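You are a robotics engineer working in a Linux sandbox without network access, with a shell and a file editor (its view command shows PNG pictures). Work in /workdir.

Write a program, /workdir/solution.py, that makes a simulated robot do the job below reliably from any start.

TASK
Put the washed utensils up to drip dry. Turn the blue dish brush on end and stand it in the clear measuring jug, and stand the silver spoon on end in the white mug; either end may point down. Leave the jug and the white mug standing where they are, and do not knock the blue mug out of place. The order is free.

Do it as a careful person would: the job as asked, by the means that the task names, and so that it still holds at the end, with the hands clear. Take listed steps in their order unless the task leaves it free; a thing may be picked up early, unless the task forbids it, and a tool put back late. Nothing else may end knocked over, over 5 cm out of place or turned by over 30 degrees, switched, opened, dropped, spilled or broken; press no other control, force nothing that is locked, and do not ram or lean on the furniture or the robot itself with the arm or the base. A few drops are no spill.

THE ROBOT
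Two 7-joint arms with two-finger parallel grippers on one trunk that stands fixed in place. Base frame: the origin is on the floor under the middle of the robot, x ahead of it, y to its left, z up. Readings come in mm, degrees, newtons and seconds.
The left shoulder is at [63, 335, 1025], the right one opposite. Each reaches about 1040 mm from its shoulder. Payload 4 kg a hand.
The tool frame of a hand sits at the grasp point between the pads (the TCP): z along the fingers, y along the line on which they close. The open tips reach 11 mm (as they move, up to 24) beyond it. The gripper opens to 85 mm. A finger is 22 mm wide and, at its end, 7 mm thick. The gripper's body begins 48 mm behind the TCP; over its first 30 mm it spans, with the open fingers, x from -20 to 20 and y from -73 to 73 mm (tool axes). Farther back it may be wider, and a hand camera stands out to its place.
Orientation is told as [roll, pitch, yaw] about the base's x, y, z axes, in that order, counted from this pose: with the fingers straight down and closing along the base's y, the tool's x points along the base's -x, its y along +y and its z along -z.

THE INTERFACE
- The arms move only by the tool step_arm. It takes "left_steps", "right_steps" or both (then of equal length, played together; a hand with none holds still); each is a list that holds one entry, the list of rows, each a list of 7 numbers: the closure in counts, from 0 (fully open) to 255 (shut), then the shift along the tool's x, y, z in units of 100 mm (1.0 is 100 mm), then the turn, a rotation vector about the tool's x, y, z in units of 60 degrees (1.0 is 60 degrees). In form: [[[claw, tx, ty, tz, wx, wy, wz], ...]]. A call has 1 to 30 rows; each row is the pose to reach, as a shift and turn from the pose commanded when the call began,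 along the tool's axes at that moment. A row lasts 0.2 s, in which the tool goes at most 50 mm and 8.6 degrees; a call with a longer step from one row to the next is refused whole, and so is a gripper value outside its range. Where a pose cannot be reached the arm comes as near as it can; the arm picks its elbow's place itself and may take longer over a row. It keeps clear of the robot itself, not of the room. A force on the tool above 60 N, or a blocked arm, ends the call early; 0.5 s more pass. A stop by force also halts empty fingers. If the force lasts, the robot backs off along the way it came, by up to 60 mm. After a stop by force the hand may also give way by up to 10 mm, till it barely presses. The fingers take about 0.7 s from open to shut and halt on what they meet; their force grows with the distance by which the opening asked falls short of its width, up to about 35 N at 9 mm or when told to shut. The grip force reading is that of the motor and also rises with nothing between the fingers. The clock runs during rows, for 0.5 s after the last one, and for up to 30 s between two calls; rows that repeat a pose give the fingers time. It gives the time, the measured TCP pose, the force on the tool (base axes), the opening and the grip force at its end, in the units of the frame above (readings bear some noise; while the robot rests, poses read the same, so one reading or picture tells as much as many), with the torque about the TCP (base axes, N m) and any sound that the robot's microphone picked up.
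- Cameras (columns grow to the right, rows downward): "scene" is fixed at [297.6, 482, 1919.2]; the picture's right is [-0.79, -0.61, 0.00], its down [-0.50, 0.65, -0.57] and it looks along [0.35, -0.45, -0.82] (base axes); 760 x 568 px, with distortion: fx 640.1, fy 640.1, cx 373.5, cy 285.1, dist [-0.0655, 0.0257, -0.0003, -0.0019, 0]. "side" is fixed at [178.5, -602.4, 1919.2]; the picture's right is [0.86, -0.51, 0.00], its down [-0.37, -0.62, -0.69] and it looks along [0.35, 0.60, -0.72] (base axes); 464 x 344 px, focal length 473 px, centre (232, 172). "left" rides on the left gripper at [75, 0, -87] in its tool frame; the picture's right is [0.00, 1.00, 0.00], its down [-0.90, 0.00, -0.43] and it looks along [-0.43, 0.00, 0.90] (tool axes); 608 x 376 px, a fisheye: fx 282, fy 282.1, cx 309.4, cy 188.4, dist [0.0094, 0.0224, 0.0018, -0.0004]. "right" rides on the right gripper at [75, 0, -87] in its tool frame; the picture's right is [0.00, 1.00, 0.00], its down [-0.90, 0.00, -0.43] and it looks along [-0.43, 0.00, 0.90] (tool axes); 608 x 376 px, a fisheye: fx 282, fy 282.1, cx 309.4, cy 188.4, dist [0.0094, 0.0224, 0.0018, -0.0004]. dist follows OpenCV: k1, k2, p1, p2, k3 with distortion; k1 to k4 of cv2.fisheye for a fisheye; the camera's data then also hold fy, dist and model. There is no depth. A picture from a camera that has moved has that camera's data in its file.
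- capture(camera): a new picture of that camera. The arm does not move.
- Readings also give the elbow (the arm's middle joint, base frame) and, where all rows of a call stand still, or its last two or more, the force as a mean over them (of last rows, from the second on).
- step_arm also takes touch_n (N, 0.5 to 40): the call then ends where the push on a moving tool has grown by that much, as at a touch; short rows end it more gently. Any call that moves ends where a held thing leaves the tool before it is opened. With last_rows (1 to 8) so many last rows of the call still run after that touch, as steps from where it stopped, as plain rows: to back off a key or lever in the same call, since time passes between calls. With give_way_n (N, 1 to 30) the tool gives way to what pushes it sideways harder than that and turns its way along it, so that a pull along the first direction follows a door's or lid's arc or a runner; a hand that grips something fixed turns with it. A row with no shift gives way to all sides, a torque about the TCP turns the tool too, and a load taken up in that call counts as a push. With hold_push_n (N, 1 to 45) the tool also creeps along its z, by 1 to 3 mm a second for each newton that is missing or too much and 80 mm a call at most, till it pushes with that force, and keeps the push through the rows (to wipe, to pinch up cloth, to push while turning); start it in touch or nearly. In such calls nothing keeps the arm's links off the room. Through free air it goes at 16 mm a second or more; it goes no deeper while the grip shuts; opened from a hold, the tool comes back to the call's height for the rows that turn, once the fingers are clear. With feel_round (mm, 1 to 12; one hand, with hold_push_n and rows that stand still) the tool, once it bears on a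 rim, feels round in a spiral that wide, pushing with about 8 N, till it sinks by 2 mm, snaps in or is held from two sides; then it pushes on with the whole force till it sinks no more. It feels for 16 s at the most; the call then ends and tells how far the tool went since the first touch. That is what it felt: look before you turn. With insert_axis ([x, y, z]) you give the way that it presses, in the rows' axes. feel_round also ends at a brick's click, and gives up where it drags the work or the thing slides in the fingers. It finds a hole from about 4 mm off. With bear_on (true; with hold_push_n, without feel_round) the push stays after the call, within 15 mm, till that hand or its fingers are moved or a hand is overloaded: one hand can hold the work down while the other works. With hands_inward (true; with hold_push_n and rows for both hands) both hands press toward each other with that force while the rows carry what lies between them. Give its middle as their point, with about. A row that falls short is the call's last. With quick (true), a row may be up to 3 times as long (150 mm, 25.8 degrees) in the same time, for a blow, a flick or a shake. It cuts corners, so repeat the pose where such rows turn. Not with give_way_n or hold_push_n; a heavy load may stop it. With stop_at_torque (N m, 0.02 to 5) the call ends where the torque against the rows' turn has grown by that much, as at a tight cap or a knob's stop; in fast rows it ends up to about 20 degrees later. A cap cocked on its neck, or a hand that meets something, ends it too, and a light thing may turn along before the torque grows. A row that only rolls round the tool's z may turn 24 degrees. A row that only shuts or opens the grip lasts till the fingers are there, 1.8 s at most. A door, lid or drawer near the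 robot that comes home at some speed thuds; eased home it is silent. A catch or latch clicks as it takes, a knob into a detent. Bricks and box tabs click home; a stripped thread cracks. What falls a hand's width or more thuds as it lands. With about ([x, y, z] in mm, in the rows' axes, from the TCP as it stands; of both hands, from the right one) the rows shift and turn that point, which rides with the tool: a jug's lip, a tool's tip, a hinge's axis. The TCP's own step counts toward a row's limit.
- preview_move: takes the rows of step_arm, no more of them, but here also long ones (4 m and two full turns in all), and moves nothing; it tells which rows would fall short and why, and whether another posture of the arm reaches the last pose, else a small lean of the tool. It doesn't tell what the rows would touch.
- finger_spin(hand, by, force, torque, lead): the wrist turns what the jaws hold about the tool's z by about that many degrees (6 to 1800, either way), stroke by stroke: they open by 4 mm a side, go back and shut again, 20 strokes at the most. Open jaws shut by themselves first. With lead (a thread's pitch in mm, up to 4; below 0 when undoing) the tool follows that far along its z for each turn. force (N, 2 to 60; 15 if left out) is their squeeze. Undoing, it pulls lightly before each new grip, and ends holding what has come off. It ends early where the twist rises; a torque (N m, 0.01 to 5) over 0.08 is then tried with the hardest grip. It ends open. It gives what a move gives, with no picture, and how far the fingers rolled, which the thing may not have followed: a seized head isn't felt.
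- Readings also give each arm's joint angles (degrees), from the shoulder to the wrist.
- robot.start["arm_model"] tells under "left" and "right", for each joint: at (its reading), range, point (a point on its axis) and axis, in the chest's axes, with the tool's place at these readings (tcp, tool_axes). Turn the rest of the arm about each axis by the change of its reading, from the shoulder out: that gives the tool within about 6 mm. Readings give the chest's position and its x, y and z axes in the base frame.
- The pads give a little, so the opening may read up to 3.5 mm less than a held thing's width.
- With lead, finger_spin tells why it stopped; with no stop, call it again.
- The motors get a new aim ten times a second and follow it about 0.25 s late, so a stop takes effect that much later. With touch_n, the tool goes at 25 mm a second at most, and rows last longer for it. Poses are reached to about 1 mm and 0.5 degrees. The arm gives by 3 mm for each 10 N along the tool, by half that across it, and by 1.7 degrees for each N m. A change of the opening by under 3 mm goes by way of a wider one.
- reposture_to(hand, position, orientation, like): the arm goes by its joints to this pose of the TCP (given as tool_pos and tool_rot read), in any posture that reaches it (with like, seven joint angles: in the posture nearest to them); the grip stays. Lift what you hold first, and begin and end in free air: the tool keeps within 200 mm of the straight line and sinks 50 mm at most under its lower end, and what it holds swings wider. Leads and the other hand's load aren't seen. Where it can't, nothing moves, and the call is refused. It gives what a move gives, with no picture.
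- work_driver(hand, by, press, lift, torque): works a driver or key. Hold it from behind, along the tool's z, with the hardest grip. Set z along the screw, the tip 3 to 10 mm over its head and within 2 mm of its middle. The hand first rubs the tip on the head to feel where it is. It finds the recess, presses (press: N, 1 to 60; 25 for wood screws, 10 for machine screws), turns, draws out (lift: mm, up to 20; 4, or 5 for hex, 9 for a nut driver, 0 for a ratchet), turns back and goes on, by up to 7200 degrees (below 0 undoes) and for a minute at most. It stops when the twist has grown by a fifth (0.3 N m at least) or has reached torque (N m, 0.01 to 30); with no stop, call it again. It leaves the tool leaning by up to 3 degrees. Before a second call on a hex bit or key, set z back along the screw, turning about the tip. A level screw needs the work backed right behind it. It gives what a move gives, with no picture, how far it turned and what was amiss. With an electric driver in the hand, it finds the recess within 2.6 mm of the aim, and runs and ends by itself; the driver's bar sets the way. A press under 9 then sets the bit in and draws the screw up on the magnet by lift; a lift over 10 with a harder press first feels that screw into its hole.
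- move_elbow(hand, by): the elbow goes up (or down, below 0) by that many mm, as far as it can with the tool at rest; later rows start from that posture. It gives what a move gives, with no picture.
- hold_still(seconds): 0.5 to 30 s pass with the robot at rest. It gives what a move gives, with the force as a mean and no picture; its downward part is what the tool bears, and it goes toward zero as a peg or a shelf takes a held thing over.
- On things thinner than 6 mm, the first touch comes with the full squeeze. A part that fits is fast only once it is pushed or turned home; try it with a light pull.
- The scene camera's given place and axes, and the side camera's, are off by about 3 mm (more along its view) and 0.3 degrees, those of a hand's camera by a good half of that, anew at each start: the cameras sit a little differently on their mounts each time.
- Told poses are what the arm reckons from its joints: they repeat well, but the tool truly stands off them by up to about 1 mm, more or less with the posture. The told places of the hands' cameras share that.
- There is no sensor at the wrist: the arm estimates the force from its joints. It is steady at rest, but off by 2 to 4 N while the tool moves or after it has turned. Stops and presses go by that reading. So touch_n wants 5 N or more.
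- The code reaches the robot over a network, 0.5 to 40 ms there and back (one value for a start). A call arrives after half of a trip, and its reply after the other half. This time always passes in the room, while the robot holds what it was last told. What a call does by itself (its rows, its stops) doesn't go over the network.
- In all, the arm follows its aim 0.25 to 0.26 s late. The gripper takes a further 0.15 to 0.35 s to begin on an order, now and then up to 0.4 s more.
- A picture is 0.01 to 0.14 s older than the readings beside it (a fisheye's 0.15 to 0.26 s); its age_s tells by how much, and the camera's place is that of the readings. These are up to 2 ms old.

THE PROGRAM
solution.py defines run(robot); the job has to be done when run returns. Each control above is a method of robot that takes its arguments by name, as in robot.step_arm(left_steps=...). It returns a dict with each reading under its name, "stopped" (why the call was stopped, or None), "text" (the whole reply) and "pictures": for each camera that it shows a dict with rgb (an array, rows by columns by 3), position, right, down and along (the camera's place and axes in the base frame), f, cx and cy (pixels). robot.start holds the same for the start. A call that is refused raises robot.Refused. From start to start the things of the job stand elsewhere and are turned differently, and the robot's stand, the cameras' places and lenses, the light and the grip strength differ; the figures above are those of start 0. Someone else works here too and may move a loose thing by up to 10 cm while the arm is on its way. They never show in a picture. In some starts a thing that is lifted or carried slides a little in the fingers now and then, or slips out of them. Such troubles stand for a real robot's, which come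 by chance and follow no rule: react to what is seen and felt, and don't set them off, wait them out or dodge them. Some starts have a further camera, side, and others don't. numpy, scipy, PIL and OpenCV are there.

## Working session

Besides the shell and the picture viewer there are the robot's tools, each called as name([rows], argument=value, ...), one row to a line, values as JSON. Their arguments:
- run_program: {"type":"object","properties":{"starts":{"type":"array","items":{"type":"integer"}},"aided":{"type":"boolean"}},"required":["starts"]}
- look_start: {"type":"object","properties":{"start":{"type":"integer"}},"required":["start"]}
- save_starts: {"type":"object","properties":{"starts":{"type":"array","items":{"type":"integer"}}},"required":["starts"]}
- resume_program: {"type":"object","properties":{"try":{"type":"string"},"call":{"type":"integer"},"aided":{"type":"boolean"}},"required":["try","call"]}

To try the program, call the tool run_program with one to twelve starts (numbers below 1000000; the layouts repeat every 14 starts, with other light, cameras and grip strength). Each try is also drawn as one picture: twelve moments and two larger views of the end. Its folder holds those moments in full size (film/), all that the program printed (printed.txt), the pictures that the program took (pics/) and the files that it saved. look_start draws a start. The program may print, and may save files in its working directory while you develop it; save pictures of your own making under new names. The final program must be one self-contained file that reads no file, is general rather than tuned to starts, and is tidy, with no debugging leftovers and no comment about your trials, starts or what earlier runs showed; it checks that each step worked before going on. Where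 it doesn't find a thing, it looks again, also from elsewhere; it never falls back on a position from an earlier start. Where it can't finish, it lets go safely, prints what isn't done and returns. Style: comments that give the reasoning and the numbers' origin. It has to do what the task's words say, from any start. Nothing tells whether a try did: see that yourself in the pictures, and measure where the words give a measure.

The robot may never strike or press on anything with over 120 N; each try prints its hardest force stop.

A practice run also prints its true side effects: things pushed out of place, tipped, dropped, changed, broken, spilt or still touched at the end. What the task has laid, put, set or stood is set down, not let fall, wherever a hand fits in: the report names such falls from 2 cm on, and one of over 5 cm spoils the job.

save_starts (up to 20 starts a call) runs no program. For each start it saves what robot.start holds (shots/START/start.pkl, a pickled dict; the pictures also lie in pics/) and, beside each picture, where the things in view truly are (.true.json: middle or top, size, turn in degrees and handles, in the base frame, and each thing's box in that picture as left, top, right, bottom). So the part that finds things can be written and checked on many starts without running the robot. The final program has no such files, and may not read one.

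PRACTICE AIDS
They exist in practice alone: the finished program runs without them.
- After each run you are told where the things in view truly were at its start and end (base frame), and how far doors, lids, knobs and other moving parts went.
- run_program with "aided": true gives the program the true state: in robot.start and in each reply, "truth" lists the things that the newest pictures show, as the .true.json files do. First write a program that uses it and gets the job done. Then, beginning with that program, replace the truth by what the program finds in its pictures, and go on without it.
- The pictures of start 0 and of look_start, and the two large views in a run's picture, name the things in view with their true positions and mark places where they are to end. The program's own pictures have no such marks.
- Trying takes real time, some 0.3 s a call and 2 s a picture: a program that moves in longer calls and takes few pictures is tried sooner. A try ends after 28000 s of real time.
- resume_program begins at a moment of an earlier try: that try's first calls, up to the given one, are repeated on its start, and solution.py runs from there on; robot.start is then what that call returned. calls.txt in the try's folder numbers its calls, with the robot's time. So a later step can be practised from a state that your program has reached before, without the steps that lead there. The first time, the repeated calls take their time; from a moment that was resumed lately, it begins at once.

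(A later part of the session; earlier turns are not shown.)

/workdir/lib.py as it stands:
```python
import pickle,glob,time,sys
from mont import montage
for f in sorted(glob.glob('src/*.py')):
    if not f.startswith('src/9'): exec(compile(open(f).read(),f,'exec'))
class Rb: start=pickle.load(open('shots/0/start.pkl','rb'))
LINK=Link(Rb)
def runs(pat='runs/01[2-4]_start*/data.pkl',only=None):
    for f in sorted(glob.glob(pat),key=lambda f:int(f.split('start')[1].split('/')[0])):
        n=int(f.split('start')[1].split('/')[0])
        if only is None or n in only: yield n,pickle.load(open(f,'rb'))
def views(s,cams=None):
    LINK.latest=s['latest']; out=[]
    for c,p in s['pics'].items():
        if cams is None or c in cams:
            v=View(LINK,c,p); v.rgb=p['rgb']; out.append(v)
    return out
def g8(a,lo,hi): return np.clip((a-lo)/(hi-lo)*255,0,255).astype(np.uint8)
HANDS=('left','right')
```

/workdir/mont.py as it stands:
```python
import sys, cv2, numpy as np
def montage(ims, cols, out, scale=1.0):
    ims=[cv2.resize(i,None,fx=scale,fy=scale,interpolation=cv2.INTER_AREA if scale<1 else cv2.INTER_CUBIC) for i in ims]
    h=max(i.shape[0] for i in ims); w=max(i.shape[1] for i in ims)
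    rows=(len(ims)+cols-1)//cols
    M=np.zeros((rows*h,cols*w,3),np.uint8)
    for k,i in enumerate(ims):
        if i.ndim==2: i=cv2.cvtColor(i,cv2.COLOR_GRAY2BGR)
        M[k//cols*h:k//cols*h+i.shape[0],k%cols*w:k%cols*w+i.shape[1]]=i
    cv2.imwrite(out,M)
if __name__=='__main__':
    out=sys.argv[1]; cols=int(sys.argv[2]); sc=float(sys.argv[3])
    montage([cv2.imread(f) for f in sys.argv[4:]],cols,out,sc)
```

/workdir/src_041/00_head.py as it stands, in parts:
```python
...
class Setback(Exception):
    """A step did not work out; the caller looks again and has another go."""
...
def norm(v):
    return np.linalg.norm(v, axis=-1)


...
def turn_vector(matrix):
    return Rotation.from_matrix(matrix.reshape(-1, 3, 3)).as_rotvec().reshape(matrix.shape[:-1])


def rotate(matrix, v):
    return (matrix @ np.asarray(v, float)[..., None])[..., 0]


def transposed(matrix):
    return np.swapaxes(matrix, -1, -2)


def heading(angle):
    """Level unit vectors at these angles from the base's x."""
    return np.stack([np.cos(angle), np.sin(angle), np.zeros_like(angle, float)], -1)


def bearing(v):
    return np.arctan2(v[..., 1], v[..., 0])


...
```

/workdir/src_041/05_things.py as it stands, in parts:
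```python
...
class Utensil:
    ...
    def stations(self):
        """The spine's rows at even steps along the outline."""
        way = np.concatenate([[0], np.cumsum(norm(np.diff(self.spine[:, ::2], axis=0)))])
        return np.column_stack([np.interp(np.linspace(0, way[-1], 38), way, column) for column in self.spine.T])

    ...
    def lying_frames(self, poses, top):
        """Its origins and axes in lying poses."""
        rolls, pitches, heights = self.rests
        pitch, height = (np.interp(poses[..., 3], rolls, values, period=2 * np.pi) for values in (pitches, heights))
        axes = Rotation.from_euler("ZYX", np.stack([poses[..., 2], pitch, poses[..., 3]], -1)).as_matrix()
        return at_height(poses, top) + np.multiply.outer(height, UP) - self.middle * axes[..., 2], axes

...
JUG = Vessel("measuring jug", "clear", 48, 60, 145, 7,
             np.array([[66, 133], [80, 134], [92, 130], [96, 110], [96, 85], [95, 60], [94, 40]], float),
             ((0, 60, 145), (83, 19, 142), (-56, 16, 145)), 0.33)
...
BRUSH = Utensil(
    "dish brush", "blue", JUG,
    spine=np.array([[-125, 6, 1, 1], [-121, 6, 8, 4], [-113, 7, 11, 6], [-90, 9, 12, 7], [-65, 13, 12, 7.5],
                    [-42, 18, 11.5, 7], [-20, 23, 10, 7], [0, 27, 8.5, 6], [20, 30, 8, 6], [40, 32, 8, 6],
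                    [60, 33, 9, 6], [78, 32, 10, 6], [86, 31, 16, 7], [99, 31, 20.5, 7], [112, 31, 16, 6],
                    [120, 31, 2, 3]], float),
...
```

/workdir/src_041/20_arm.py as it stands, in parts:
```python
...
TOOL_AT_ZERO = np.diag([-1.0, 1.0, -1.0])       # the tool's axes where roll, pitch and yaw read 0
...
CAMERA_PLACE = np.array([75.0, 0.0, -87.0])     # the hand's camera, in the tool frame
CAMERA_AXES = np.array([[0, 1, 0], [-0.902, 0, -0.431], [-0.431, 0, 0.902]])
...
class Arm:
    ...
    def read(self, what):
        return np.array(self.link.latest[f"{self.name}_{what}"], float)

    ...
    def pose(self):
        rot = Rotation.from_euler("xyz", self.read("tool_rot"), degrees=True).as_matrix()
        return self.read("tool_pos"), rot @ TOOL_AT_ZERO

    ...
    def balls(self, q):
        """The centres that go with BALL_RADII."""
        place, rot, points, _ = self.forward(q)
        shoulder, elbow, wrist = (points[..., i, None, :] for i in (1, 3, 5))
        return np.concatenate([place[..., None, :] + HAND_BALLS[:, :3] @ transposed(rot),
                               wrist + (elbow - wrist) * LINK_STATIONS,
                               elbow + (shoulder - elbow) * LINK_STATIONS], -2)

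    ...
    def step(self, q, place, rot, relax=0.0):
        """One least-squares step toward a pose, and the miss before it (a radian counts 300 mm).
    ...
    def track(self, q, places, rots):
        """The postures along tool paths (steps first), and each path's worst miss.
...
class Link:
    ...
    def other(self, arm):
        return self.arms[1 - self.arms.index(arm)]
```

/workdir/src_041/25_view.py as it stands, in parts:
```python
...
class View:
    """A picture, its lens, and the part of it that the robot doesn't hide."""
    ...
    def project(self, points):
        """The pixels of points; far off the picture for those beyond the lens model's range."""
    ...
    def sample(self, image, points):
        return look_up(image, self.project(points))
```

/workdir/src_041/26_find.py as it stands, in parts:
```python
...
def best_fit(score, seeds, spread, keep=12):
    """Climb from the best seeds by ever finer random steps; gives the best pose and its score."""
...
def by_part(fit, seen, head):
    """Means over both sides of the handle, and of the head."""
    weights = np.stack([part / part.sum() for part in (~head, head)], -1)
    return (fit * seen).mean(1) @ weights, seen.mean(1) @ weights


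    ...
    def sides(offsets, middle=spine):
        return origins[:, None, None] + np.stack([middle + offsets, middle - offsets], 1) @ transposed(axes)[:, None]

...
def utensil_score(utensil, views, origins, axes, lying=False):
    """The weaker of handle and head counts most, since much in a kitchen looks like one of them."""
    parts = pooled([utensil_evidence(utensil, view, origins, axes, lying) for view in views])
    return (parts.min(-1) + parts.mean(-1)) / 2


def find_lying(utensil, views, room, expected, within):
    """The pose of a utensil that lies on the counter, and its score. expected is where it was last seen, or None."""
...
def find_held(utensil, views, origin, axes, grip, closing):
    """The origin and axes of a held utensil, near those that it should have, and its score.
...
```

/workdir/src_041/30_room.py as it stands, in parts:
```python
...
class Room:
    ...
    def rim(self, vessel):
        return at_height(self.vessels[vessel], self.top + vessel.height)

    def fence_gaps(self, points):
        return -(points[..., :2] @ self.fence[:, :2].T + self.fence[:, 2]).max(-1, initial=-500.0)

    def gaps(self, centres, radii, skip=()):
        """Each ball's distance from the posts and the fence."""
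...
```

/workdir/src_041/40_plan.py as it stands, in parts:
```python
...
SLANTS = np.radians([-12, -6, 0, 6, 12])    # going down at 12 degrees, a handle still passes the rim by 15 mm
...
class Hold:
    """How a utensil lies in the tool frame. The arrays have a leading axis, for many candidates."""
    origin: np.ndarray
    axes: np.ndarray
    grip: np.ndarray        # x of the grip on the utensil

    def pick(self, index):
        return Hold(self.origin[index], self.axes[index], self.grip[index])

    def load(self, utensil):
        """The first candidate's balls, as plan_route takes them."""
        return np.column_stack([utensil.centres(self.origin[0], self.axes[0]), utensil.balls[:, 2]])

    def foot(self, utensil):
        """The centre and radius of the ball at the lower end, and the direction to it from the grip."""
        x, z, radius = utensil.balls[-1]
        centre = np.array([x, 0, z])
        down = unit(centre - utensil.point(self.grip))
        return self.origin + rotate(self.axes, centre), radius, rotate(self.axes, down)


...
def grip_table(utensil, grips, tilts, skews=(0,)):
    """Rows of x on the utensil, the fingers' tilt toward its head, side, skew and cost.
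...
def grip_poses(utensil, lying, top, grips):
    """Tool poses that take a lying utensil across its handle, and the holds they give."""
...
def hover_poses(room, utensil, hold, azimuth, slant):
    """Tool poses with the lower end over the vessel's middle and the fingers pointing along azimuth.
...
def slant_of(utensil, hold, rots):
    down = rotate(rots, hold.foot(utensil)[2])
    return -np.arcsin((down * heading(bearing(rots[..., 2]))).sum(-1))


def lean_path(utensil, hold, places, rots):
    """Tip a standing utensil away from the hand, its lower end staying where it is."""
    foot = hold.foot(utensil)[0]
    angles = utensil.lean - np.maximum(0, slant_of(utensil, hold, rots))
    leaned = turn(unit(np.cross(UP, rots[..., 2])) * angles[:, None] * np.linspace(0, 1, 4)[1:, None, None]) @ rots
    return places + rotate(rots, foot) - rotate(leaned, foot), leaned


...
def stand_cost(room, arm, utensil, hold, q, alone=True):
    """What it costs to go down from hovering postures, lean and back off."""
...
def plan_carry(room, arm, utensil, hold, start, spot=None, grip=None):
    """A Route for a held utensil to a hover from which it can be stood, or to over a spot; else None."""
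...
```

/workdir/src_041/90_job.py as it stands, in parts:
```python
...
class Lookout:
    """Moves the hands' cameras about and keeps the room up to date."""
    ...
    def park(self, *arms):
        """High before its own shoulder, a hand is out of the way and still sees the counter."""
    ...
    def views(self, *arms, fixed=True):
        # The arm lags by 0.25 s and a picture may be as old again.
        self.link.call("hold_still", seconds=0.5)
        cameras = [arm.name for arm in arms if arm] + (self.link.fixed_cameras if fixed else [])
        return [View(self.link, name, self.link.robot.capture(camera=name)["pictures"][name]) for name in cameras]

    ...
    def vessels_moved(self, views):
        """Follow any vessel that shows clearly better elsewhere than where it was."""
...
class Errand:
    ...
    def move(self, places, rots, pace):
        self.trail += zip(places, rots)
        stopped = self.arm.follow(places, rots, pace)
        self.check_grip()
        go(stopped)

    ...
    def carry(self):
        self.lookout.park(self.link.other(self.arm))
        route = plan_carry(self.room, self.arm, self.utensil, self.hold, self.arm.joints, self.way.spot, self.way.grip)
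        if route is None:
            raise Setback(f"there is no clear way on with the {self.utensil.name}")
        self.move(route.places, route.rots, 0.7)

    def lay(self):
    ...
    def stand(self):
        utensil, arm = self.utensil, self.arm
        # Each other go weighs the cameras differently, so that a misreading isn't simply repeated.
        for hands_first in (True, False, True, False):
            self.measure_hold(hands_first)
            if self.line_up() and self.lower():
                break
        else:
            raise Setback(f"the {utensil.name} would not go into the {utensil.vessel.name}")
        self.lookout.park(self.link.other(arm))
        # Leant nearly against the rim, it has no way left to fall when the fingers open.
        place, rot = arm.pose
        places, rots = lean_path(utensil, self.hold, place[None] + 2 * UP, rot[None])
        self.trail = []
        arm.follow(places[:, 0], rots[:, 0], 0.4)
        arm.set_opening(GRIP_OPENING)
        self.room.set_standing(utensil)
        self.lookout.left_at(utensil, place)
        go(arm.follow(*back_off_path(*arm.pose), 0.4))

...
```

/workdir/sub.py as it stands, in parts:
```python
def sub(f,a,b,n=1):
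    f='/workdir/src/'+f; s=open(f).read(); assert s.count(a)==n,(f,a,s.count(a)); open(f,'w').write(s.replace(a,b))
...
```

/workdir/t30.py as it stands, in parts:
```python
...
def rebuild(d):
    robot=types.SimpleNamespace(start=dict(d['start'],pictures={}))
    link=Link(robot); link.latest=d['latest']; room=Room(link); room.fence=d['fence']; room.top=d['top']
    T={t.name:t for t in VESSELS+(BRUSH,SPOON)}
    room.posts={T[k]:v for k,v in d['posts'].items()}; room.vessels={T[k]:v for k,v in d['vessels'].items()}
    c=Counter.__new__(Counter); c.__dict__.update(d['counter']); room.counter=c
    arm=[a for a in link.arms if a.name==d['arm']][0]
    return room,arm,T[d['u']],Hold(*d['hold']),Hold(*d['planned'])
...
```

```bash
cd /workdir && cat src/26_find.py; cat sub.py; grep -n "Hold(" src/*.py sim.py dev_tail.py
```

```text
# ---------------------------------------------------------------- fitting the things' shapes to pictures

def best_fit(score, seeds, spread, keep=12):
    """Climb from the best seeds by ever finer random steps; gives the best pose and its score."""
    rng = np.random.default_rng(0)
    values = np.concatenate([score(part) for part in np.array_split(seeds, len(seeds) // 2000 + 1)])
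    best = seeds[np.argsort(-values)[:keep]]
    for step in 0.7 ** np.arange(3 + 2 * len(spread)):
        nearby = best[:, None] + rng.normal(size=(len(best), 32, len(spread))) * step * np.asarray(spread)
        nearby[:, 0] = best
        values = score(nearby.reshape(-1, len(spread))).reshape(len(best), -1)
        best, values = nearby[np.arange(len(best)), values.argmax(1)], values.max(1)
    return best[values.argmax()], values.max()


def pooled(evidence):
    """One score from each view's (score, share seen). Hidden parts tell nothing, and little seen proves little."""
    scores, seen = np.sum(evidence, 0)
    return scores / (np.maximum(seen, min(0.35 * len(evidence), 1.2)) + 0.15)


def by_part(fit, seen, head):
    """Means over both sides of the handle, and of the head."""
    weights = np.stack([part / part.sum() for part in (~head, head)], -1)
    return (fit * seen).mean(1) @ weights, seen.mean(1) @ weights


def utensil_evidence(utensil, view, origins, axes, lying):
    x, z, half_width, half_thickness = utensil.stations.T
    spine = np.column_stack([x, 0 * x, z])
    # In the utensil's frame: the outline that its oval section shows to the eye, and a margin of two pixels or so.
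    rays = rotate(transposed(axes), view.eye - origins)[:, None] - spine
    across = unit(np.cross([1.0, 0, 0], rays))
    section = np.column_stack([0 * x, half_width, half_thickness])
    flank = section * unit(section * across)
    margin = 1 + 1.5 * norm(rays)[..., None] / view.focal[0]

    def sides(offsets, middle=spine):
        return origins[:, None, None] + np.stack([middle + offsets, middle - offsets], 1) @ transposed(axes)[:, None]

    if utensil.look == "blue":
        ends = np.outer(np.sign(x) * (np.abs(x) > 0.92 * x[-1]), [1, 0, 0])
        inside, outside = sides(0.75 * flank), sides(flank + margin * across, spine + margin * ends)
        seen = view.sample(view.clear, inside) * view.sample(view.clear, outside)
        fit = view.sample(view.blue, inside) - view.sample(view.blue, outside)
        # From below, the bristles hide the head, and their coarse grain stands in for the blue.
        hidden = np.clip(-2 * unit(rays)[:, None, :, 2], 0, 1) * (x > utensil.neck)
        if hidden.any():
            tuft = sides(0.7 * flank, spine * [0.7, 0, 0.35] + [0.3 * utensil.keel[0], 0, 0])
            fit += hidden * (1.5 * view.sample(view.glint, tuft) - view.sample(view.blue, tuft) - 0.45 - fit)
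        return by_part(fit, seen, x > utensil.neck)
    # Chrome mirrors the room, so only its outline tells, and the glints in its bowl.
    bowl = x[:-1] > utensil.neck
    outline, inside = sides(flank), sides(0.5 * flank)
    fit = view.along(outline) + bowl * (view.sample(view.glint, inside)[..., 1:] - 0.35) * (1.0 if lying else 0.3)
    if lying:
        # An edge of the sink or the counter runs on through the bowl, and is brighter on one side.
        beside = view.sample(view.soft, sides(flank + 3 * (margin + 1) * across))[..., 1:]
        fit -= 0.6 * bowl * view.along(sides(0 * flank)[:, :1]) + 0.9 * np.minimum(np.abs(np.diff(beside, axis=1)), 0.5)
    seen = view.sample(view.clear, outline)
    return by_part(fit, np.minimum(seen[..., 1:], seen[..., :-1]), bowl)


def utensil_score(utensil, views, origins, axes, lying=False):
    """The weaker of handle and head counts most, since much in a kitchen looks like one of them."""
    parts = pooled([utensil_evidence(utensil, view, origins, axes, lying) for view in views])
    return (parts.min(-1) + parts.mean(-1)) / 2


def find_lying(utensil, views, room, expected, within):
    """The pose of a utensil that lies on the counter, and its score. expected is where it was last seen, or None."""
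    rng, top, counter = np.random.default_rng(0), room.top, room.counter
    x, z = utensil.spine[utensil.spine[:, 2].argmax(), :2]
    # Where utensils lie close together they hide the counter, and the map has a hole.
    heads = at_height(counter.places(6, -120), top + z)
    if expected is not None:
        heads = heads[norm(heads[:, :2] - expected[:2]) < within + x]
    hints = pooled([(view.sample((view.blue if utensil.look == "blue" else view.glint) * view.clear, heads),
                     view.sample(view.clear, heads)) for view in views])
    likely = heads[np.argsort(-hints + 0.2 * (counter.inland(heads) < 0))[:400], :2]
    index, yaw = grid(np.arange(len(likely)), np.radians(np.arange(0, 360, 5))).T
    seeds = np.column_stack([likely[index.astype(int)] - x * heading(yaw)[:, :2], yaw, 0 * yaw])
    if expected is not None:
        seeds = np.concatenate([seeds, expected + rng.normal(size=(3000, 4)) * [6, 6, 0.05, 0]])

    def favour(poses):
        """A close contest goes to right side up, to where it was, and to as far as it may have been moved."""
        bonus = poses[..., 3] == 0
        if expected is not None:
            bonus = bonus + bell(lying_apart(poses, expected), 25) + bell(norm(poses[..., :2] - expected[:2]), 250)
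        return 0.08 * bonus

    def score(poses):
        frames = utensil.lying_frames(poses, top)
        centres = utensil.centres(*frames)
        amiss = 0.1 * (counter.inland(centres) < -10) + 0.2 * (room.fence_gaps(centres) < 0)
        for vessel, place in room.vessels.items():
            amiss += 0.4 * (norm(centres[..., :2] - place[:2]) < vessel.foot_radius - 5)
        return utensil_score(utensil, views, *frames, lying=True) - amiss.mean(1) + favour(poses)

    first = best_fit(score, seeds, (3, 3, 0.03, 0), keep=24)
    # Rolled over, it still draws that fit onto its handle, though perhaps end for end.
    seeds = first[0] + rng.normal(size=(6000, 4)) * [10, 10, 0.08, 0]
    seeds[::2, 2] += np.pi
    seeds[:, 3] = np.radians(rng.choice(utensil.rolls, len(seeds)))
    pose, value = max(first, best_fit(score, seeds, (3, 3, 0.03, 0)), key=lambda fit: fit[1])
    return pose, value - favour(pose)


def lying_apart(poses, other):
    """How far lying poses differ, a turn counted at 100 mm from the middle."""
    return np.hypot(norm(poses[..., :2] - other[:2]), 100 * norm(heading(poses[..., 2]) - heading(other[2])))


# How far a utensil may go in the fingers: along and across its handle and up the pads; its roll, pitch and yaw.
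HOLD_PLAY = np.array([14, 2.5, 6, 0.3, 0.17, 0.03])


def find_held(utensil, views, origin, axes, grip, closing):
    """The origin and axes of a held utensil, near those that it should have, and its score.

    closing runs from one finger's pad to the other's.
    """
    pivot, along = origin + axes @ utensil.point(grip), axes @ utensil.tangent(grip)
    across = unit(closing - along * (closing @ along))
    jaws = np.column_stack([along, across, np.cross(along, across)])

    def frames(changes):
        turned = jaws @ Rotation.from_euler("xyz", changes[..., 3:]).as_matrix() @ jaws.T
        return pivot + changes[..., :3] @ jaws.T + turned @ (origin - pivot), turned @ axes

    def score(changes):
        # A squeezed handle may also flip onto another of its sides; the opening tells that to 1.5 mm.
        origins, turned = frames(changes)
        surprise = np.minimum((changes / HOLD_PLAY) ** 2, [np.inf, np.inf, np.inf, 6, np.inf, np.inf]).sum(-1)
        surprise += ((utensil.width(grip, unit(closing) @ turned) - norm(closing)) / 1.5) ** 2
        return utensil_score(utensil, views, origins, turned) - 0.012 * surprise

    seeds = np.random.default_rng(0).normal(size=(6000, 6)) * HOLD_PLAY * [1, 0.5, 0.6, 0.5, 1, 0.5]
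    seeds[::2, 3] = np.linspace(-np.pi, np.pi, 3000)
    change, value = best_fit(score, seeds, HOLD_PLAY * [0.3, 0.6, 0.4, 0.5, 0.25, 0.6], keep=20)
    return *frames(change), value


def standing_score(utensil, views, top, axis):
    """How well the views show a utensil head down in its vessel, leaning any way."""
    vessel = utensil.vessel
    x, z, radius = utensil.balls[-1]
    reach = np.array([vessel.foot_radius - 0.6 * radius, vessel.rim_radius])

    def frames(poses):
        """poses: x and y of the lower end and of where it passes the rim, in shares of reach; its roll, times 0.3."""
        foot = at_height(axis[:2] + poses[..., :2] * reach[0], top + vessel.floor + radius)
        ahead = unit(foot - at_height(axis[:2] + poses[..., 2:4] * reach[1], top + vessel.height))
        left = unit(np.cross(heading(poses[..., 4] / 0.3), ahead))
        axes = np.stack([ahead, left, np.cross(ahead, left)], -1)
        return foot - axes @ [x, 0, z], axes

    def score(poses):
        # The mug hides the spoon's bowl, so only the handle counts.
        parts = pooled([utensil_evidence(utensil, view, *frames(poses), False) for view in views])
        return parts[:, 0] - np.maximum(0, norm(poses[:, :4].reshape(-1, 2, 2)) - [1, 1.15]).sum(1)

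    angle, foot, rim, roll = grid(np.radians(np.arange(0, 360, 5)), (-0.9, -0.4, 0.1), (0.7, 0.85, 1.0),
                                  np.radians(np.arange(0, 360, 60))).T
    way = heading(angle)[:, :2]
    seeds = np.column_stack([way * foot[:, None], way * rim[:, None], 0.3 * (angle + roll)])
    return best_fit(score, seeds, [0.08] * 5)[1]


def vessel_solids(vessel, top, place):
    """Convex sets of points that cover a vessel at this x, y and handle direction."""
    foot = at_height(place, top)
    handle = foot + heading(place[2]) * vessel.handle[:, :1] + vessel.handle[:, 1:] * UP
    body = np.concatenate([RING * (vessel.foot_radius + 5), RING * (vessel.rim_radius + 6) + (vessel.height + 3) * UP])
    return [foot + body, (handle[:, None] + 14 * RING).reshape(-1, 3)]


def vessel_evidence(vessel, view, feet):
    """feet are the middles of the vessel's underside."""
    rise = view.eye[2] - feet[:, 2:]
    away = bearing(feet - view.eye)[:, None]
    # Seen from the eye the rim covers a larger circle on the counter; the outline's sides touch it and the foot.
    growth = rise / np.maximum(rise - vessel.height, 1)
    apart = norm((feet - view.eye)[:, :2])[:, None] * (growth - 1)
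    side = np.arccos(np.clip((vessel.foot_radius - vessel.rim_radius * growth) / (apart + 1), -1, 1))
    wall_shows = np.clip(4 * np.sin(side[:, 0]) - 1, 0, 1)

    def points(level, angle, margin=0.0):
        level = np.asarray(level)[..., None]
        radius = vessel.foot_radius + level * (vessel.rim_radius - vessel.foot_radius) + margin
        return feet[:, None] + heading(away + angle) * radius + level * vessel.height * UP

    def outline(margin, far):
        """From one end of the rim's far part down the side, round the foot and up again; then that far part."""
        down, near, behind = np.linspace(1, 0, 4), np.linspace(1, -1, 7)[1:-1], np.linspace(-1, 1, far + 2)[1:-1]
        return np.concatenate([points(down, side, margin), points(0.0, np.pi - (np.pi - side) * near, margin),
                               points(down[::-1], -side, margin), points(1.0, side * behind, margin)], 1)

    if vessel.look == "clear":
        # Seen from above, most of the outline's points crowd together, so each counts by the length that it stands for.
        rays = unit(outline(0.0, 14) - view.eye)
        lengths = norm(np.roll(rays, 1, 1) - np.roll(rays, -1, 1))
        lengths /= lengths.mean(1, keepdims=True)
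        inside, outside = (np.array([outline(margin, 14), outline(3 * margin, 14)]) for margin in (-4, 4))
        seen = view.sample(view.clear, inside) * view.sample(view.clear, outside) * lengths
        fit = view.sample(view.tint, inside) - view.sample(view.tint, outside)
        return (fit * seen).mean((0, 2)), seen.mean((0, 2))
    rim, body = points(1.0, np.linspace(0, 2 * np.pi, 21), -1.5), outline(0.0, 0)
    wall = points(np.repeat([0.3, 0.7], 3), np.pi + np.tile([-0.7, 0, 0.7], 2))
    blue = view.sample(view.blue, wall).mean(1) * (0.5 if vessel.look == "blue" else -1)
    return (0.6 * view.along(rim).mean(1) + wall_shows * (0.4 * view.along(body).mean(1) + blue),
            0.6 * view.sample(view.clear, rim).mean(1) + 0.4 * wall_shows * view.sample(view.clear, body).mean(1))


def find_vessel(vessel, views, top, places):
    """The x and y of a vessel's axis, sought from these places, and its score."""
    def score(axes):
        return pooled([vessel_evidence(vessel, view, at_height(axes, top)) for view in views])

    return best_fit(score, places, (3, 3))


def find_handle(vessel, views, top, axis):
    """The direction in which a vessel's handle points, and its lead over any other direction."""
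    angles = np.radians(np.arange(0, 360, 3))
    line = at_height(axis, top) + heading(angles)[:, None] * vessel.handle[:, :1] + vessel.handle[:, 1:] * UP
    evidence = []
    for view in views:
        across = unit(np.cross(np.gradient(line, axis=1), line - view.eye))
        if vessel.look == "clear":
            beside = view.sample(view.tint, np.array([line + 14 * across, line - 14 * across]))
            fit = view.sample(view.tint, line) - beside.mean(0)
        else:
            fit = (view.along(line + 5 * across) + view.along(line - 5 * across)) / 2
        evidence.append((fit.mean(1), view.sample(view.clear, line).mean(1)))
    scores = pooled(evidence)
    best = scores.argmax()
    return angles[best], scores[best] - scores[np.cos(angles - angles[best]) < 0.9].max()


def sub(f,a,b,n=1):
    f='/workdir/src/'+f; s=open(f).read(); assert s.count(a)==n,(f,a,s.count(a)); open(f,'w').write(s.replace(a,b))
def cut(f,a,b,new):
    f='/workdir/src/'+f; s=open(f).read(); i=s.index(a); j=s.index(b,i) if b else len(s); open(f,'w').write(s[:i]+new+s[j:])
src/40_plan.py:19:        return Hold(self.origin[index], self.axes[index], self.grip[index])
src/40_plan.py:86:    return places, rots, Hold(rotate(transposed(rots), origins - places), transposed(rots) @ axes, grip)
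src/90_job.py:339:                self.hold = Hold((origin - place)[None] @ rot, rot.T @ axes[None], hold.grip)
```

```bash
cd /workdir && python3 - <<'E'
from sub import *
sub('40_plan.py','''    grip: np.ndarray        # x of the grip on the utensil

    def pick(self, index):
        return Hold(self.origin[index], self.axes[index], self.grip[index])
''','''    grip: np.ndarray        # x of the grip on the utensil
    lean: float             # the angle at which it is to be let go in its vessel

    def pick(self, index):
        return Hold(self.origin[index], self.axes[index], self.grip[index], self.lean)
''')
sub('40_plan.py','''    return places, rots, Hold(rotate(transposed(rots), origins - places), transposed(rots) @ axes, grip)
''','''    return places, rots, Hold(rotate(transposed(rots), origins - places), transposed(rots) @ axes, grip, utensil.lean)
''')
sub('40_plan.py','''    angles = utensil.lean - np.maximum(0, slant_of(utensil, hold, rots))
''','''    angles = hold.lean - np.maximum(0, slant_of(utensil, hold, rots))
''')
sub('90_job.py','''Hold((origin - place)[None] @ rot, rot.T @ axes[None], hold.grip)''','''Hold((origin - place)[None] @ rot, rot.T @ axes[None], hold.grip, hold.lean)''')
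sub('90_job.py','''        self.lookout.park(self.link.other(self.arm))
        route = plan_carry(self.room, self.arm, self.utensil, self.hold, self.arm.joints, self.way.spot, self.way.grip)
        if route is None:
            raise Setback(f"there is no clear way on with the {self.utensil.name}")
        self.move(route.places, route.rots, 0.7)
''','''        utensil, arm = self.utensil, self.arm
        self.lookout.park(self.link.other(arm))
        # Should it have slid so that the fingertips would come too near a wall, two thirds of the lean must do.
        # That spares them 20 mm, and still tips the utensil away from the hand.
        for share in (1, 2 / 3):
            self.hold.lean = share * utensil.lean
            route = plan_carry(self.room, arm, utensil, self.hold, arm.joints, self.way.spot, self.way.grip)
            if route:
                break
        else:
            raise Setback(f"there is no clear way on with the {utensil.name}")
        self.move(route.places, route.rots, 0.7)
''')
E
sed -i 's/Hold(\*d\[.hold.\]),Hold(\*d\[.planned.\])/Hold(*d["hold"],T[d["u"]].lean),Hold(*d["planned"],T[d["u"]].lean)/' t30.py
cat > t31.py <<'E'
from t30 import *
d=pickle.load(open('runs/042_start247/lineup.pkl','rb'))[0]
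room,arm,u,hold,planned=rebuild(d)
print('jug axis to fence',room.fence_gaps(room.rim(JUG)))
for shrink in (0,6,12,18,24,30):
    f=room.fence.copy(); k=np.argmax(room.rim(JUG)[:2]@f[:,:2].T+f[:,2]); 
    near=(room.rim(JUG)[:2]@f[:,:2].T+f[:,2])>-200
    room.fence=f+np.outer(near,[0,0,shrink]); out=[]
    for share in (1,2/3):
        hold.lean=share*u.lean; t=time.time(); r=plan_carry(room,arm,u,hold,arm.joints); out.append(None if r is None else round(r.cost,1))
    print(shrink,out); room.fence=f
E
python3 t31.py
```

```text
jug axis to fence 84.08586565503026
0 [np.float64(5.3), np.float64(3.5)]
6 [np.float64(6.4), np.float64(4.3)]
12 [np.float64(7.3), np.float64(5.0)]
18 [np.float64(8.1), np.float64(5.8)]
24 [np.float64(9.5), np.float64(7.3)]
30 [np.float64(10.6), np.float64(8.1)]
```

```bash
cd /workdir && cat > t32.py <<'E'
from t30 import *
import json
from PIL import Image
exec(open('src/90_job.py').read())
d=pickle.load(open('runs/042_start247/lineup.pkl','rb'))[0]
D='runs/041_start247/pics/'
def pic(k):
    c=json.load(open(D+k+'.json')); c['rgb']=np.array(Image.open(D+k+'.png').convert('RGB')); return c
for n in (81,122,161):
    room,arm,u,hold,planned=rebuild(d); link=room.link; link.latest=dict(link.latest)
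    P={c:pic('%03d_%s'%(n+i,c)) for i,c in enumerate(('left','right','scene','side'))}
    for a in link.arms:
        c=P[a.name]; R=np.array([c['right'],c['down'],c['along']]).T@CAMERA_AXES; R=Rotation.from_matrix(R).as_matrix(); p=np.array(c['position'])-R@CAMERA_PLACE
        q=a.joints
        for _ in range(30): q,m=a.step(q,p,R)
        print(a.name,'moved',(p-a.pose[0]).round(),np.degrees(norm(turn_vector(R.T@a.pose[1]))).round(),m.round(1))
        link.latest[a.name+'_joint angles']=np.degrees(q); link.latest[a.name+'_tool_pos']=p; link.latest[a.name+'_tool_rot']=Rotation.from_matrix(R@TOOL_AT_ZERO).as_euler('xyz',degrees=True)
    V=[View(link,c,p) for c,p in P.items()]
    lo=Lookout.__new__(Lookout); lo.link,lo.room=link,room
    print('moved',lo.vessels_moved(V),{k.name:v.round(1) for k,v in room.vessels.items()})
    place,rot=arm.pose
    for h in (planned,):
        o,A,s=find_held(u,V,place+rot@h.origin[0],rot@h.axes[0],h.grip[0],arm.opening*rot[:,1])
        H=Hold((o-place)[None]@rot,rot.T@A[None],h.grip,u.lean)
        print('score %.2f'%s,(H.origin-h.origin).round(),np.degrees(turn_vector(H.axes[0]@h.axes[0].T)).round())
        places,rots=hover_poses(room,u,H,np.full(5,bearing(rot[:,2])),SLANTS); (q,),miss=arm.track(arm.joints,places[None],rots[None])
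        print(norm(places-place).round(),miss.round(1),stand_cost(room,arm,u,H,q).round(1),np.degrees(bearing(rot[:,2])).round())
        r=plan_carry(room,arm,u,H,arm.joints); print('carry',r and r.cost)
        c=place+H.load(u)[:,:3]@rot.T; print('load gaps',room.gaps(c,u.balls[:,2],(u,)).round())
E
python3 t32.py
```

```text
left moved [-0.  0.  2.] 10.0 0.0
right moved [292. 580. -29.] 40.0 0.0
moved False {'measuring jug': array([707.9, 721.4,   3.1]), 'white mug': array([448.6, 237.2,   1.2]), 'blue mug': array([324.1, 306.9,   2.6]), 'kettle': array([346.9, 590.6,   6.2])}
score 0.69 [[22. -2. -0.]] [1. 6. 0.]
[38. 26. 19. 23. 34.] [0.2 0.  0.  0.7 4.5] [inf inf inf inf inf] 71.0
carry None
load gaps [73. 71. 74. 77. 79. 76. 43.]
left moved [ 3. -1.  2.] 10.0 0.0
right moved [292. 579. -29.] 40.0 0.0
moved False {'measuring jug': array([707.9, 721.4,   3.1]), 'white mug': array([448.6, 237.2,   1.2]), 'blue mug': array([324.1, 306.9,   2.6]), 'kettle': array([346.9, 590.6,   6.2])}
score 0.70 [[16. -1. -6.]] [-2.  2.  1.]
[33. 22. 18. 25. 38.] [0.9 0.1 0.  0.1 1.2] [inf 5.3 inf inf inf] 71.0
carry 7.362098104646174
load gaps [69. 70. 76. 81. 86. 85. 45.]
left moved [ 4. -2.  3.] 10.0 0.0
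right moved [294. 579. -29.] 40.0 0.0
moved False {'measuring jug': array([707.9, 721.4,   3.1]), 'white mug': array([448.6, 237.2,   1.2]), 'blue mug': array([324.1, 306.9,   2.6]), 'kettle': array([346.9, 590.6,   6.2])}
score 0.70 [[12. -2. -9.]] [-1.  1.  1.]
[30. 18. 17. 27. 40.] [1.1 0.1 0.  0.1 0.9] [7.9 5.  inf inf inf] 71.0
carry 7.257970015124618
load gaps [69. 71. 77. 83. 88. 88. 43.]
```

```bash
cd /workdir && cp src_041/*.py src/ && sed -i 's/Hold(\*d\["hold"\],T\[d\["u"\]\].lean),Hold(\*d\["planned"\],T\[d\["u"\]\].lean)/Hold(*d["hold"]),Hold(*d["planned"])/' t30.py && cat > t33.py <<'E'
from t30 import *
d=pickle.load(open('runs/042_start247/lineup.pkl','rb'))[0]
room,arm,u,hold,planned=rebuild(d)
L=pickle.load(open('runs/042_start247/data.pkl','rb'))
ims=[]
for i in (6,7,13,14,21,22):
    s=L[i]; t=s['truth']['dish brush']; V=views(s); print(i,s['tag'],t['centre'],t['yaw'],t['size'])
    yaw=np.radians(t['yaw']); c=np.array(t['centre']); exp=s['lying']['dish brush']
    for v in V:
        p,sc=find_lying(BRUSH,[v],room,exp,30); o,R=BRUSH.lying_frames(p,910.); e=o+R[:,2]*t['size'][2]/2-c
        print('   ',v.camera,'%.2f'%sc,'along %.1f across %.1f'%(e@heading(yaw),e@heading(yaw+np.pi/2)),'yaw %.1f'%np.degrees(p[2]), 'range %.0f'%norm(v.eye-c))
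        if v.camera=='left' and i in(13,14):
            im=np.ascontiguousarray(v.rgb[...,::-1]); im=cv2.resize(im,None,fx=2,fy=2)
            for pose,col in ((p,(0,0,255)),(np.array([c[0],c[1],yaw,0]),(0,255,0))):
                o,R=BRUSH.lying_frames(pose,910.); x,z,hw,ht=BRUSH.stations.T
                for sg in (1,-1):
                    px=v.project(o+np.column_stack([x,sg*hw,z])@R.T)*2
                    cv2.polylines(im,[px.round().astype(np.int32)],False,col,1)
            ims.append(im)
cv2.imwrite('v/t33.png',np.vstack(ims))
E
python3 t33.py
```

```text
6 locate [567.0, 377.0, 930.0] 177.0 [250.0, 50.0, 39.0]
    left 0.84 along -5.9 across -1.5 yaw 176.9 range 528
    right 0.77 along -1.1 across 0.6 yaw 176.4 range 269
    scene 0.77 along 4.0 across -6.0 yaw 176.6 range 1249
    side 0.75 along -1.2 across 1.0 yaw 177.0 range 1219
7 take [567.0, 377.0, 930.0] 177.0 [250.0, 50.0, 39.0]
    left 0.57 along -12.8 across -1.0 yaw 176.5 range 198
    scene 0.76 along 4.2 across -6.0 yaw 176.6 range 1249
    side 0.76 along 3.8 across 0.7 yaw 176.6 range 1219
13 locate [580.0, 425.0, 930.0] -90.0 [250.0, 50.0, 39.0]
    left 0.80 along -3.5 across 2.8 yaw 269.7 range 533
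    right 0.63 along -0.1 across -3.5 yaw 269.8 range 274
    scene 0.77 along -5.3 across -5.9 yaw 270.5 range 1283
    side 0.81 along -1.2 across -5.0 yaw 269.9 range 1229
14 take [580.0, 425.0, 930.0] -90.0 [250.0, 50.0, 39.0]
    left 0.59 along -10.3 across 0.1 yaw 269.7 range 201
    scene 0.77 along -5.5 across -5.8 yaw 270.5 range 1283
    side 0.81 along -4.0 across -4.2 yaw 269.3 range 1229
21 locate [642.0, 398.0, 930.0] -86.0 [250.0, 50.0, 39.0]
    left 0.37 along 0.3 across 2.4 yaw 99.9 range 559
    right 0.18 along -103.0 across -6.4 yaw 273.3 range 255
    scene 0.33 along -77.9 across -2.9 yaw 275.6 range 1249
    side 0.59 along 12.6 across -5.9 yaw 86.0 range 1193
22 take [642.0, 398.0, 930.0] -86.0 [250.0, 50.0, 39.0]
    left 0.59 along -9.8 across -0.2 yaw 273.9 range 203
    scene 0.82 along -7.0 across -6.0 yaw 274.4 range 1249
    side 0.80 along -2.5 across -4.6 yaw 273.9 range 1193
```

View /workdir/v/t33.png

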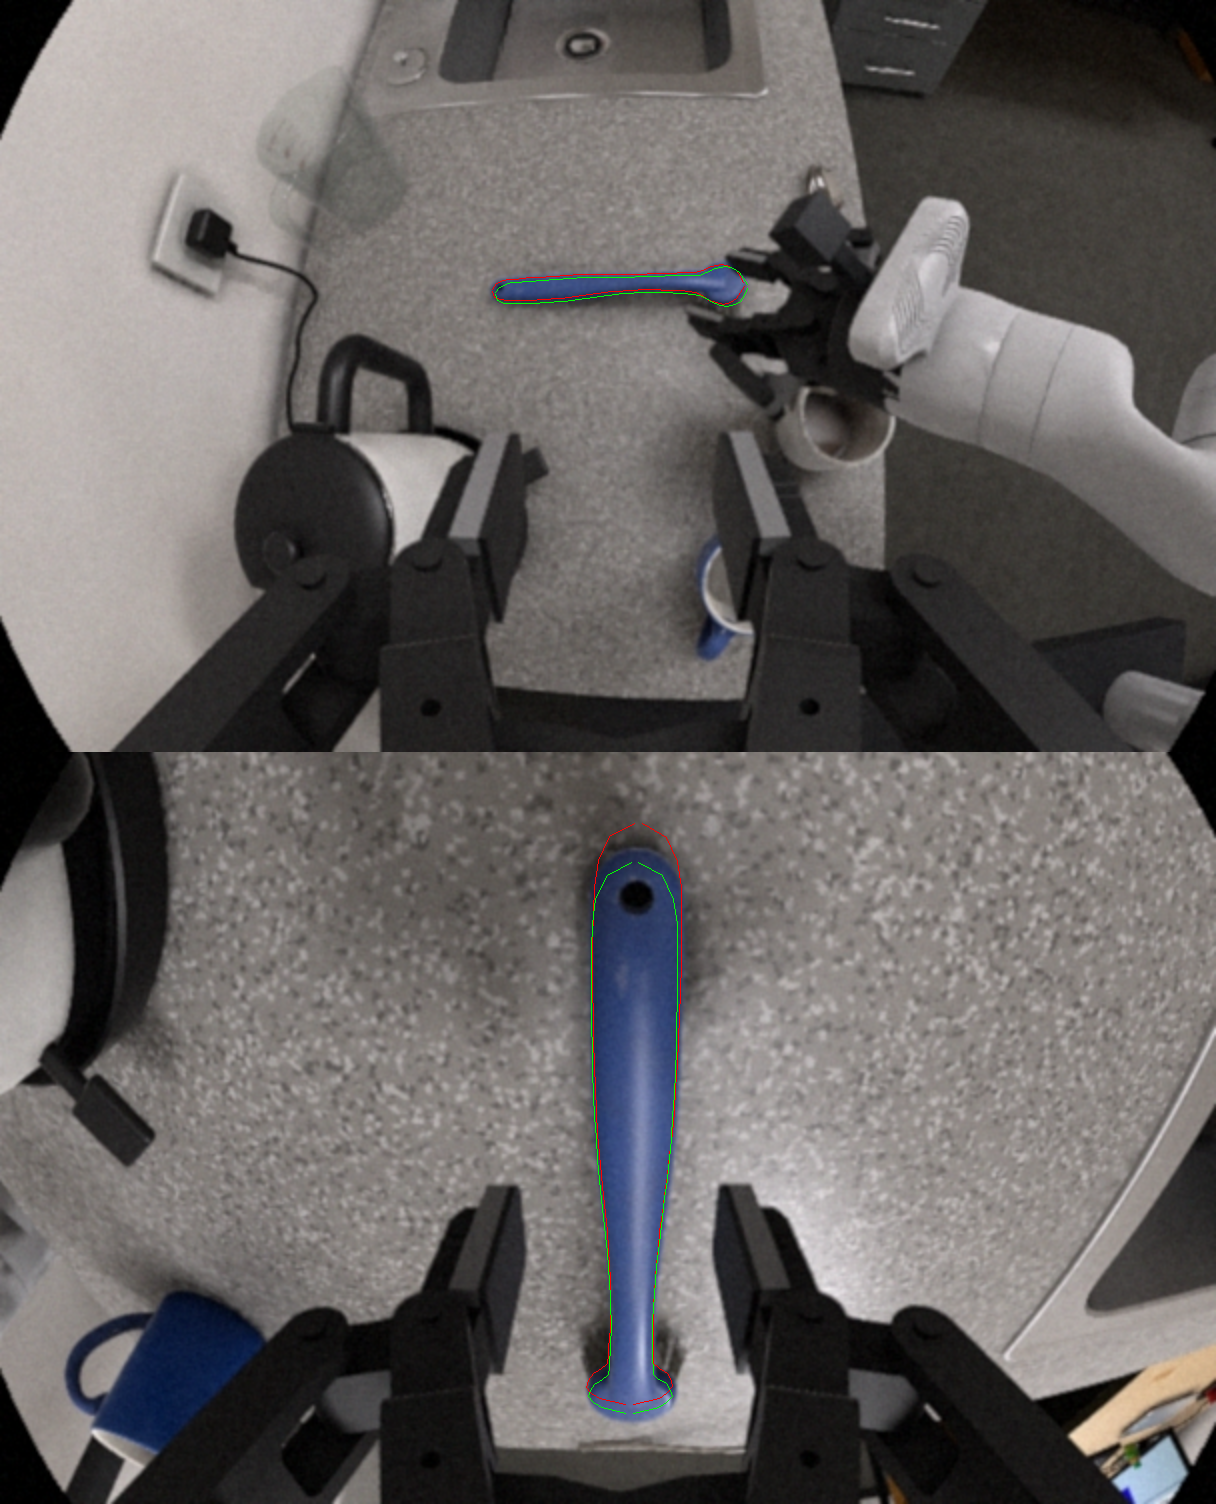

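```bash
cd /workdir && nproc; ls runs/*/data.pkl | wc -l; ls runs/*/data.pkl | cut -d/ -f2 | tr '\n' ' '; cat > t34.py <<'E'
# collect brush cases (views + truth) from the logged runs
from lib import *
cases=[]
for f in sorted(glob.glob('runs/0[1-4]*_start*/data.pkl')):
    try: L=pickle.load(open(f,'rb'))
    except Exception as e: continue
    if not isinstance(L,list) or not L or not isinstance(L[0],dict) or 'tag' not in L[0]: continue
    for i,s in enumerate(L):
        t=s.get('truth',{}).get('dish brush')
        if t is None: continue
        cases.append((f,i,s['tag'],tuple(s['pics']),t['centre'],t.get('handles')))
from collections import Counter as C
print(C(c[2] for c in cases)); pickle.dump(cases,open('v/cases.pkl','wb'))
print([c for c in cases if c[2]=='measure_hold'][:2])
E
python3 t34.py
```

```text
2
66
012_start1 012_start5 013_start14 013_start16 013_start17 013_start18 013_start20 013_start21 013_start22 013_start23 014_start24 014_start25 014_start26 014_start27 014_start29 014_start33 015_start1 015_start27 019_start41 020_start42 020_start44 020_start45 020_start46 020_start47 020_start48 020_start49 021_start43 021_start50 021_start51 021_start52 021_start53 021_start54 021_start55 022_start53 022_start56 022_start57 022_start58 022_start59 022_start60 022_start65 023_start61 023_start62 023_start63 023_start64 023_start66 023_start67 023_start68 023_start69 024_start46 024_start61 024_start62 024_start70 024_start71 024_start72 024_start73 024_start79 025_start46 025_start73 025_start74 025_start75 025_start76 025_start77 025_start78 025_start79 028_start209 042_start247 Counter({'survey': 331, 'locate': 252, 'stands': 234, 'locate_vessel': 230, 'take': 195, 'lower': 92, 'line_up': 69, 'measure_hold': 32, 'close dish brush': 21, 'close spoon': 21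, 'poise spoon': 20, 'poise dish brush': 19, 'grip spoon': 19, 'lift spoon': 19, 'hover0 spoon': 17, 'park': 16, 'close measuring jug': 16, 'grip dish brush': 16, 'lift dish brush': 16, 'close white mug': 16, 'hover spoon': 15, 'down spoon': 15, 'lean spoon': 15, 'end spoon': 15, 'hover0 dish brush': 14, 'hover dish brush': 14, 'down dish brush': 14, 'lean dish brush': 14, 'end dish brush': 14, 'run': 12, '_let_go': 6})
[('runs/024_start46/data.pkl', 17, 'measure_hold', ('right', 'left', 'scene', 'side'), [677.0, -128.0, 930.0], [[669.0, -64.0, 923.0]]), ('runs/024_start46/data.pkl', 36, 'measure_hold', ('right', 'left', 'scene', 'side'), [870.0, -85.0, 1200.0], [[874.0, -83.0, 1265.0]])]
```

```bash
cd /workdir && cat > t35.py <<'E'
# benchmark set: brush seen before the grip, and held over the jug
from lib import *
take,held=[],[]
grips=grip_table(BRUSH,BRUSH.grips,BRUSH.tilts); H=grip_poses(BRUSH,np.array([0,0,0,0.]),910.,grips)[2]
for f in sorted(glob.glob('runs/0[1-4]*_start*/data.pkl')):
    if f<'runs/019': continue
    L=pickle.load(open(f,'rb')); last=None; name=f.split('/')[1]
    for i,s in enumerate(L):
        t=s.get('truth',{}).get('dish brush')
        if t is None: continue
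        c=np.array(t['centre']); LINK.latest=s['latest']; cam=list(s['pics'])[0]
        if s['tag']=='locate': last=s
        if cam not in HANDS: continue
        arm=[a for a in LINK.arms if a.name==cam][0]; p,R=arm.pose
        if s['tag']=='take' and c[2]==930 and last and last['truth']['dish brush']['centre']==t['centre'] and norm(p-c)<125 and abs((p-c)@heading(np.radians(t['yaw']+90)))<10:
            close=min(last['pics'],key=lambda k:norm(np.array(last['pics'][k]['position'])-c))
            take.append((name,i,dict(latest=s['latest'],pics={cam:s['pics'][cam]}),dict(latest=last['latest'],pics={close:last['pics'][close]}),t))
        if s['tag'] in('line_up','measure_hold') and c[2]>1100 and norm(p-c)<100:
            O=p+H.origin@R.T; A=R@H.axes
            e=norm(O+A[:,:,2]*19.5-c)+norm(O+A@[-65,0,12.5]-t['handles'][0]); k=e.argmin()
            held.append((name,i,dict(latest=s['latest'],pics=s['pics']),(O[k],A[k],H.grip[k],arm.opening*R[:,1]),t))
print(len(take),len(held)); pickle.dump((take,held),open('v/bench.pkl','wb'))
E
python3 t35.py; cat > t36.py <<'E'
from lib import *
take,held=pickle.load(open('v/bench.pkl','rb'))
def bench(which='th'):
    if 't' in which:
        E=[]
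        for name,i,a,b,t in take:
            V=views(a)+views(b); c=np.array(t['centre']); yaw=np.radians(t['yaw'])
            seeds=np.array([c[0],c[1],yaw,0])+np.random.default_rng(1).normal(size=(1500,4))*[10,10,.04,0]
            p,sc=best_fit(lambda P:utensil_score(BRUSH,V,*BRUSH.lying_frames(P,910.),lying=True),seeds,(3,3,.03,0))
            o,R=BRUSH.lying_frames(p,910.); e=o+R[:,2]*19.5-c; E.append((e@heading(yaw),e@heading(yaw+np.pi/2),sc))
        E=np.array(E); print('take along mean %.1f sd %.1f'%(E[:,0].mean(),E[:,0].std()),np.sort(E[:,0]).round()[[0,1,2,3,-4,-3,-2,-1]],'across sd %.1f max %.1f'%(E[:,1].std(),abs(E[:,1]).max()),'score',np.percentile(E[:,2],[0,10,50]).round(2))
    if 'h' in which:
        E=[]
        for name,i,a,init,t in held:
            V=views(a); c=np.array(t['centre']); h=np.array(t['handles'][0])
            o,A,sc=find_held(BRUSH,V[:2],*init); c2,h2=o+A[:,2]*19.5,o+A@[-65,0,12.5]
            E.append(((c2-c)@A[:,0],norm(((c2+(c2-h2)*100/65)-(c+(c-h)*100/65))[:2]),sc,(init[0]+init[1][:,2]*19.5-c)@A[:,0]))
        E=np.array(E); print('held along mean %.1f sd %.1f'%(E[:,0].mean(),E[:,0].std()),np.sort(E[:,0]).round()[[0,1,2,3,-4,-3,-2,-1]],'tip mean %.1f'%E[:,1].mean(),np.sort(E[:,1])[-4:].round(),'score',np.percentile(E[:,2],[0,10,50]).round(2),'nominal',np.sort(E[:,3]).round()[[0,1,2,-3,-2,-1]])
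        return E
if __name__=='__main__':
    t=time.time(); E=bench(); print(time.time()-t); print([(h[0],h[1],e[0].round()) for h,e in zip(held,E) if abs(e[0])>7])
E
python3 t36.py
```

```text
81 49
take along mean -3.8 sd 4.6 [-17. -13. -13. -13.   3.   3.   4.   6.] across sd 0.9 max 3.5 score [0.51 0.56 0.61]
held along mean -2.7 sd 5.3 [-36. -11.  -7.  -5.   1.   1.   2.   3.] tip mean 5.9 [15. 15. 26. 29.] score [0.41 0.61 0.76] nominal [-10.  -9.  -9.   7.   8.   9.]
85.31078577041626
[('020_start42', 52, np.float64(-11.0)), ('020_start42', 56, np.float64(-36.0)), ('023_start68', 8, np.float64(-7.0))]
```

```bash
cd /workdir && cat > t37.py <<'E'
import t36,lib,sys
from t36 import *
src=open('src/26_find.py').read()
def variant(*subs):
    s=src
    for a,b in subs:
        assert s.count(a)==1,a; s=s.replace(a,b)
    exec(s,lib.__dict__); t36.utensil_score=lib.utensil_score; t36.find_held=lib.find_held
A='''        inside, outside = sides(0.75 * flank), sides(flank + margin * across, spine + margin * ends)
'''
V={
'wide':[(A,'''        margin = 1 + 3 * norm(rays)[..., None] / view.focal[0]
'''+A)],
'weight':[('''        return by_part(fit, seen, x > utensil.neck)
''','''        w = 1 + 3 * np.abs(ends[:, 0]); head = x > utensil.neck
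        weights = np.stack([part * w / (part * w).sum() for part in (~head, head)], -1)
        return (fit * seen).mean(1) @ weights, seen.mean(1) @ weights
''')],
'sat':[('view.sample(view.blue, inside) - view.sample(view.blue, outside)','view.sample(view.blue, inside) - view.sample(view.blue, outside)**2')],
}
V['both']=V['wide']+V['weight']
V['wide2']=[(A,'''        margin = 1.5 + 4 * norm(rays)[..., None] / view.focal[0]
'''+A)]
if __name__=='__main__':
  for k in sys.argv[2:]:
    variant(*V[k]); print(k); bench(sys.argv[1]); sys.stdout.flush()
E
export OMP_NUM_THREADS=1; (python3 t37.py t wide weight sat > v/a.txt &  python3 t37.py t both wide2 > v/b.txt; wait); cat v/a.txt v/b.txt
```

```text
wide
take along mean -2.9 sd 3.2 [-17. -11. -10. -10.   2.   2.   2.   4.] across sd 0.9 max 3.1 score [0.54 0.67 0.76]
weight
take along mean -0.9 sd 3.6 [-17. -12.  -6.  -5.   5.   7.   8.  12.] across sd 1.0 max 4.1 score [0.3  0.51 0.6 ]
sat
take along mean -3.1 sd 3.7 [-17. -13. -12. -10.   2.   3.   4.   6.] across sd 0.9 max 2.9 score [0.52 0.61 0.67]
both
take along mean -1.6 sd 3.6 [-17. -13.  -7.  -7.   5.   6.   6.  11.] across sd 0.9 max 3.2 score [0.32 0.64 0.75]
wide2
take along mean -3.0 sd 3.1 [-17.  -8.  -8.  -7.   2.   2.   3.   8.] across sd 0.9 max 3.3 score [0.54 0.77 0.84]
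```

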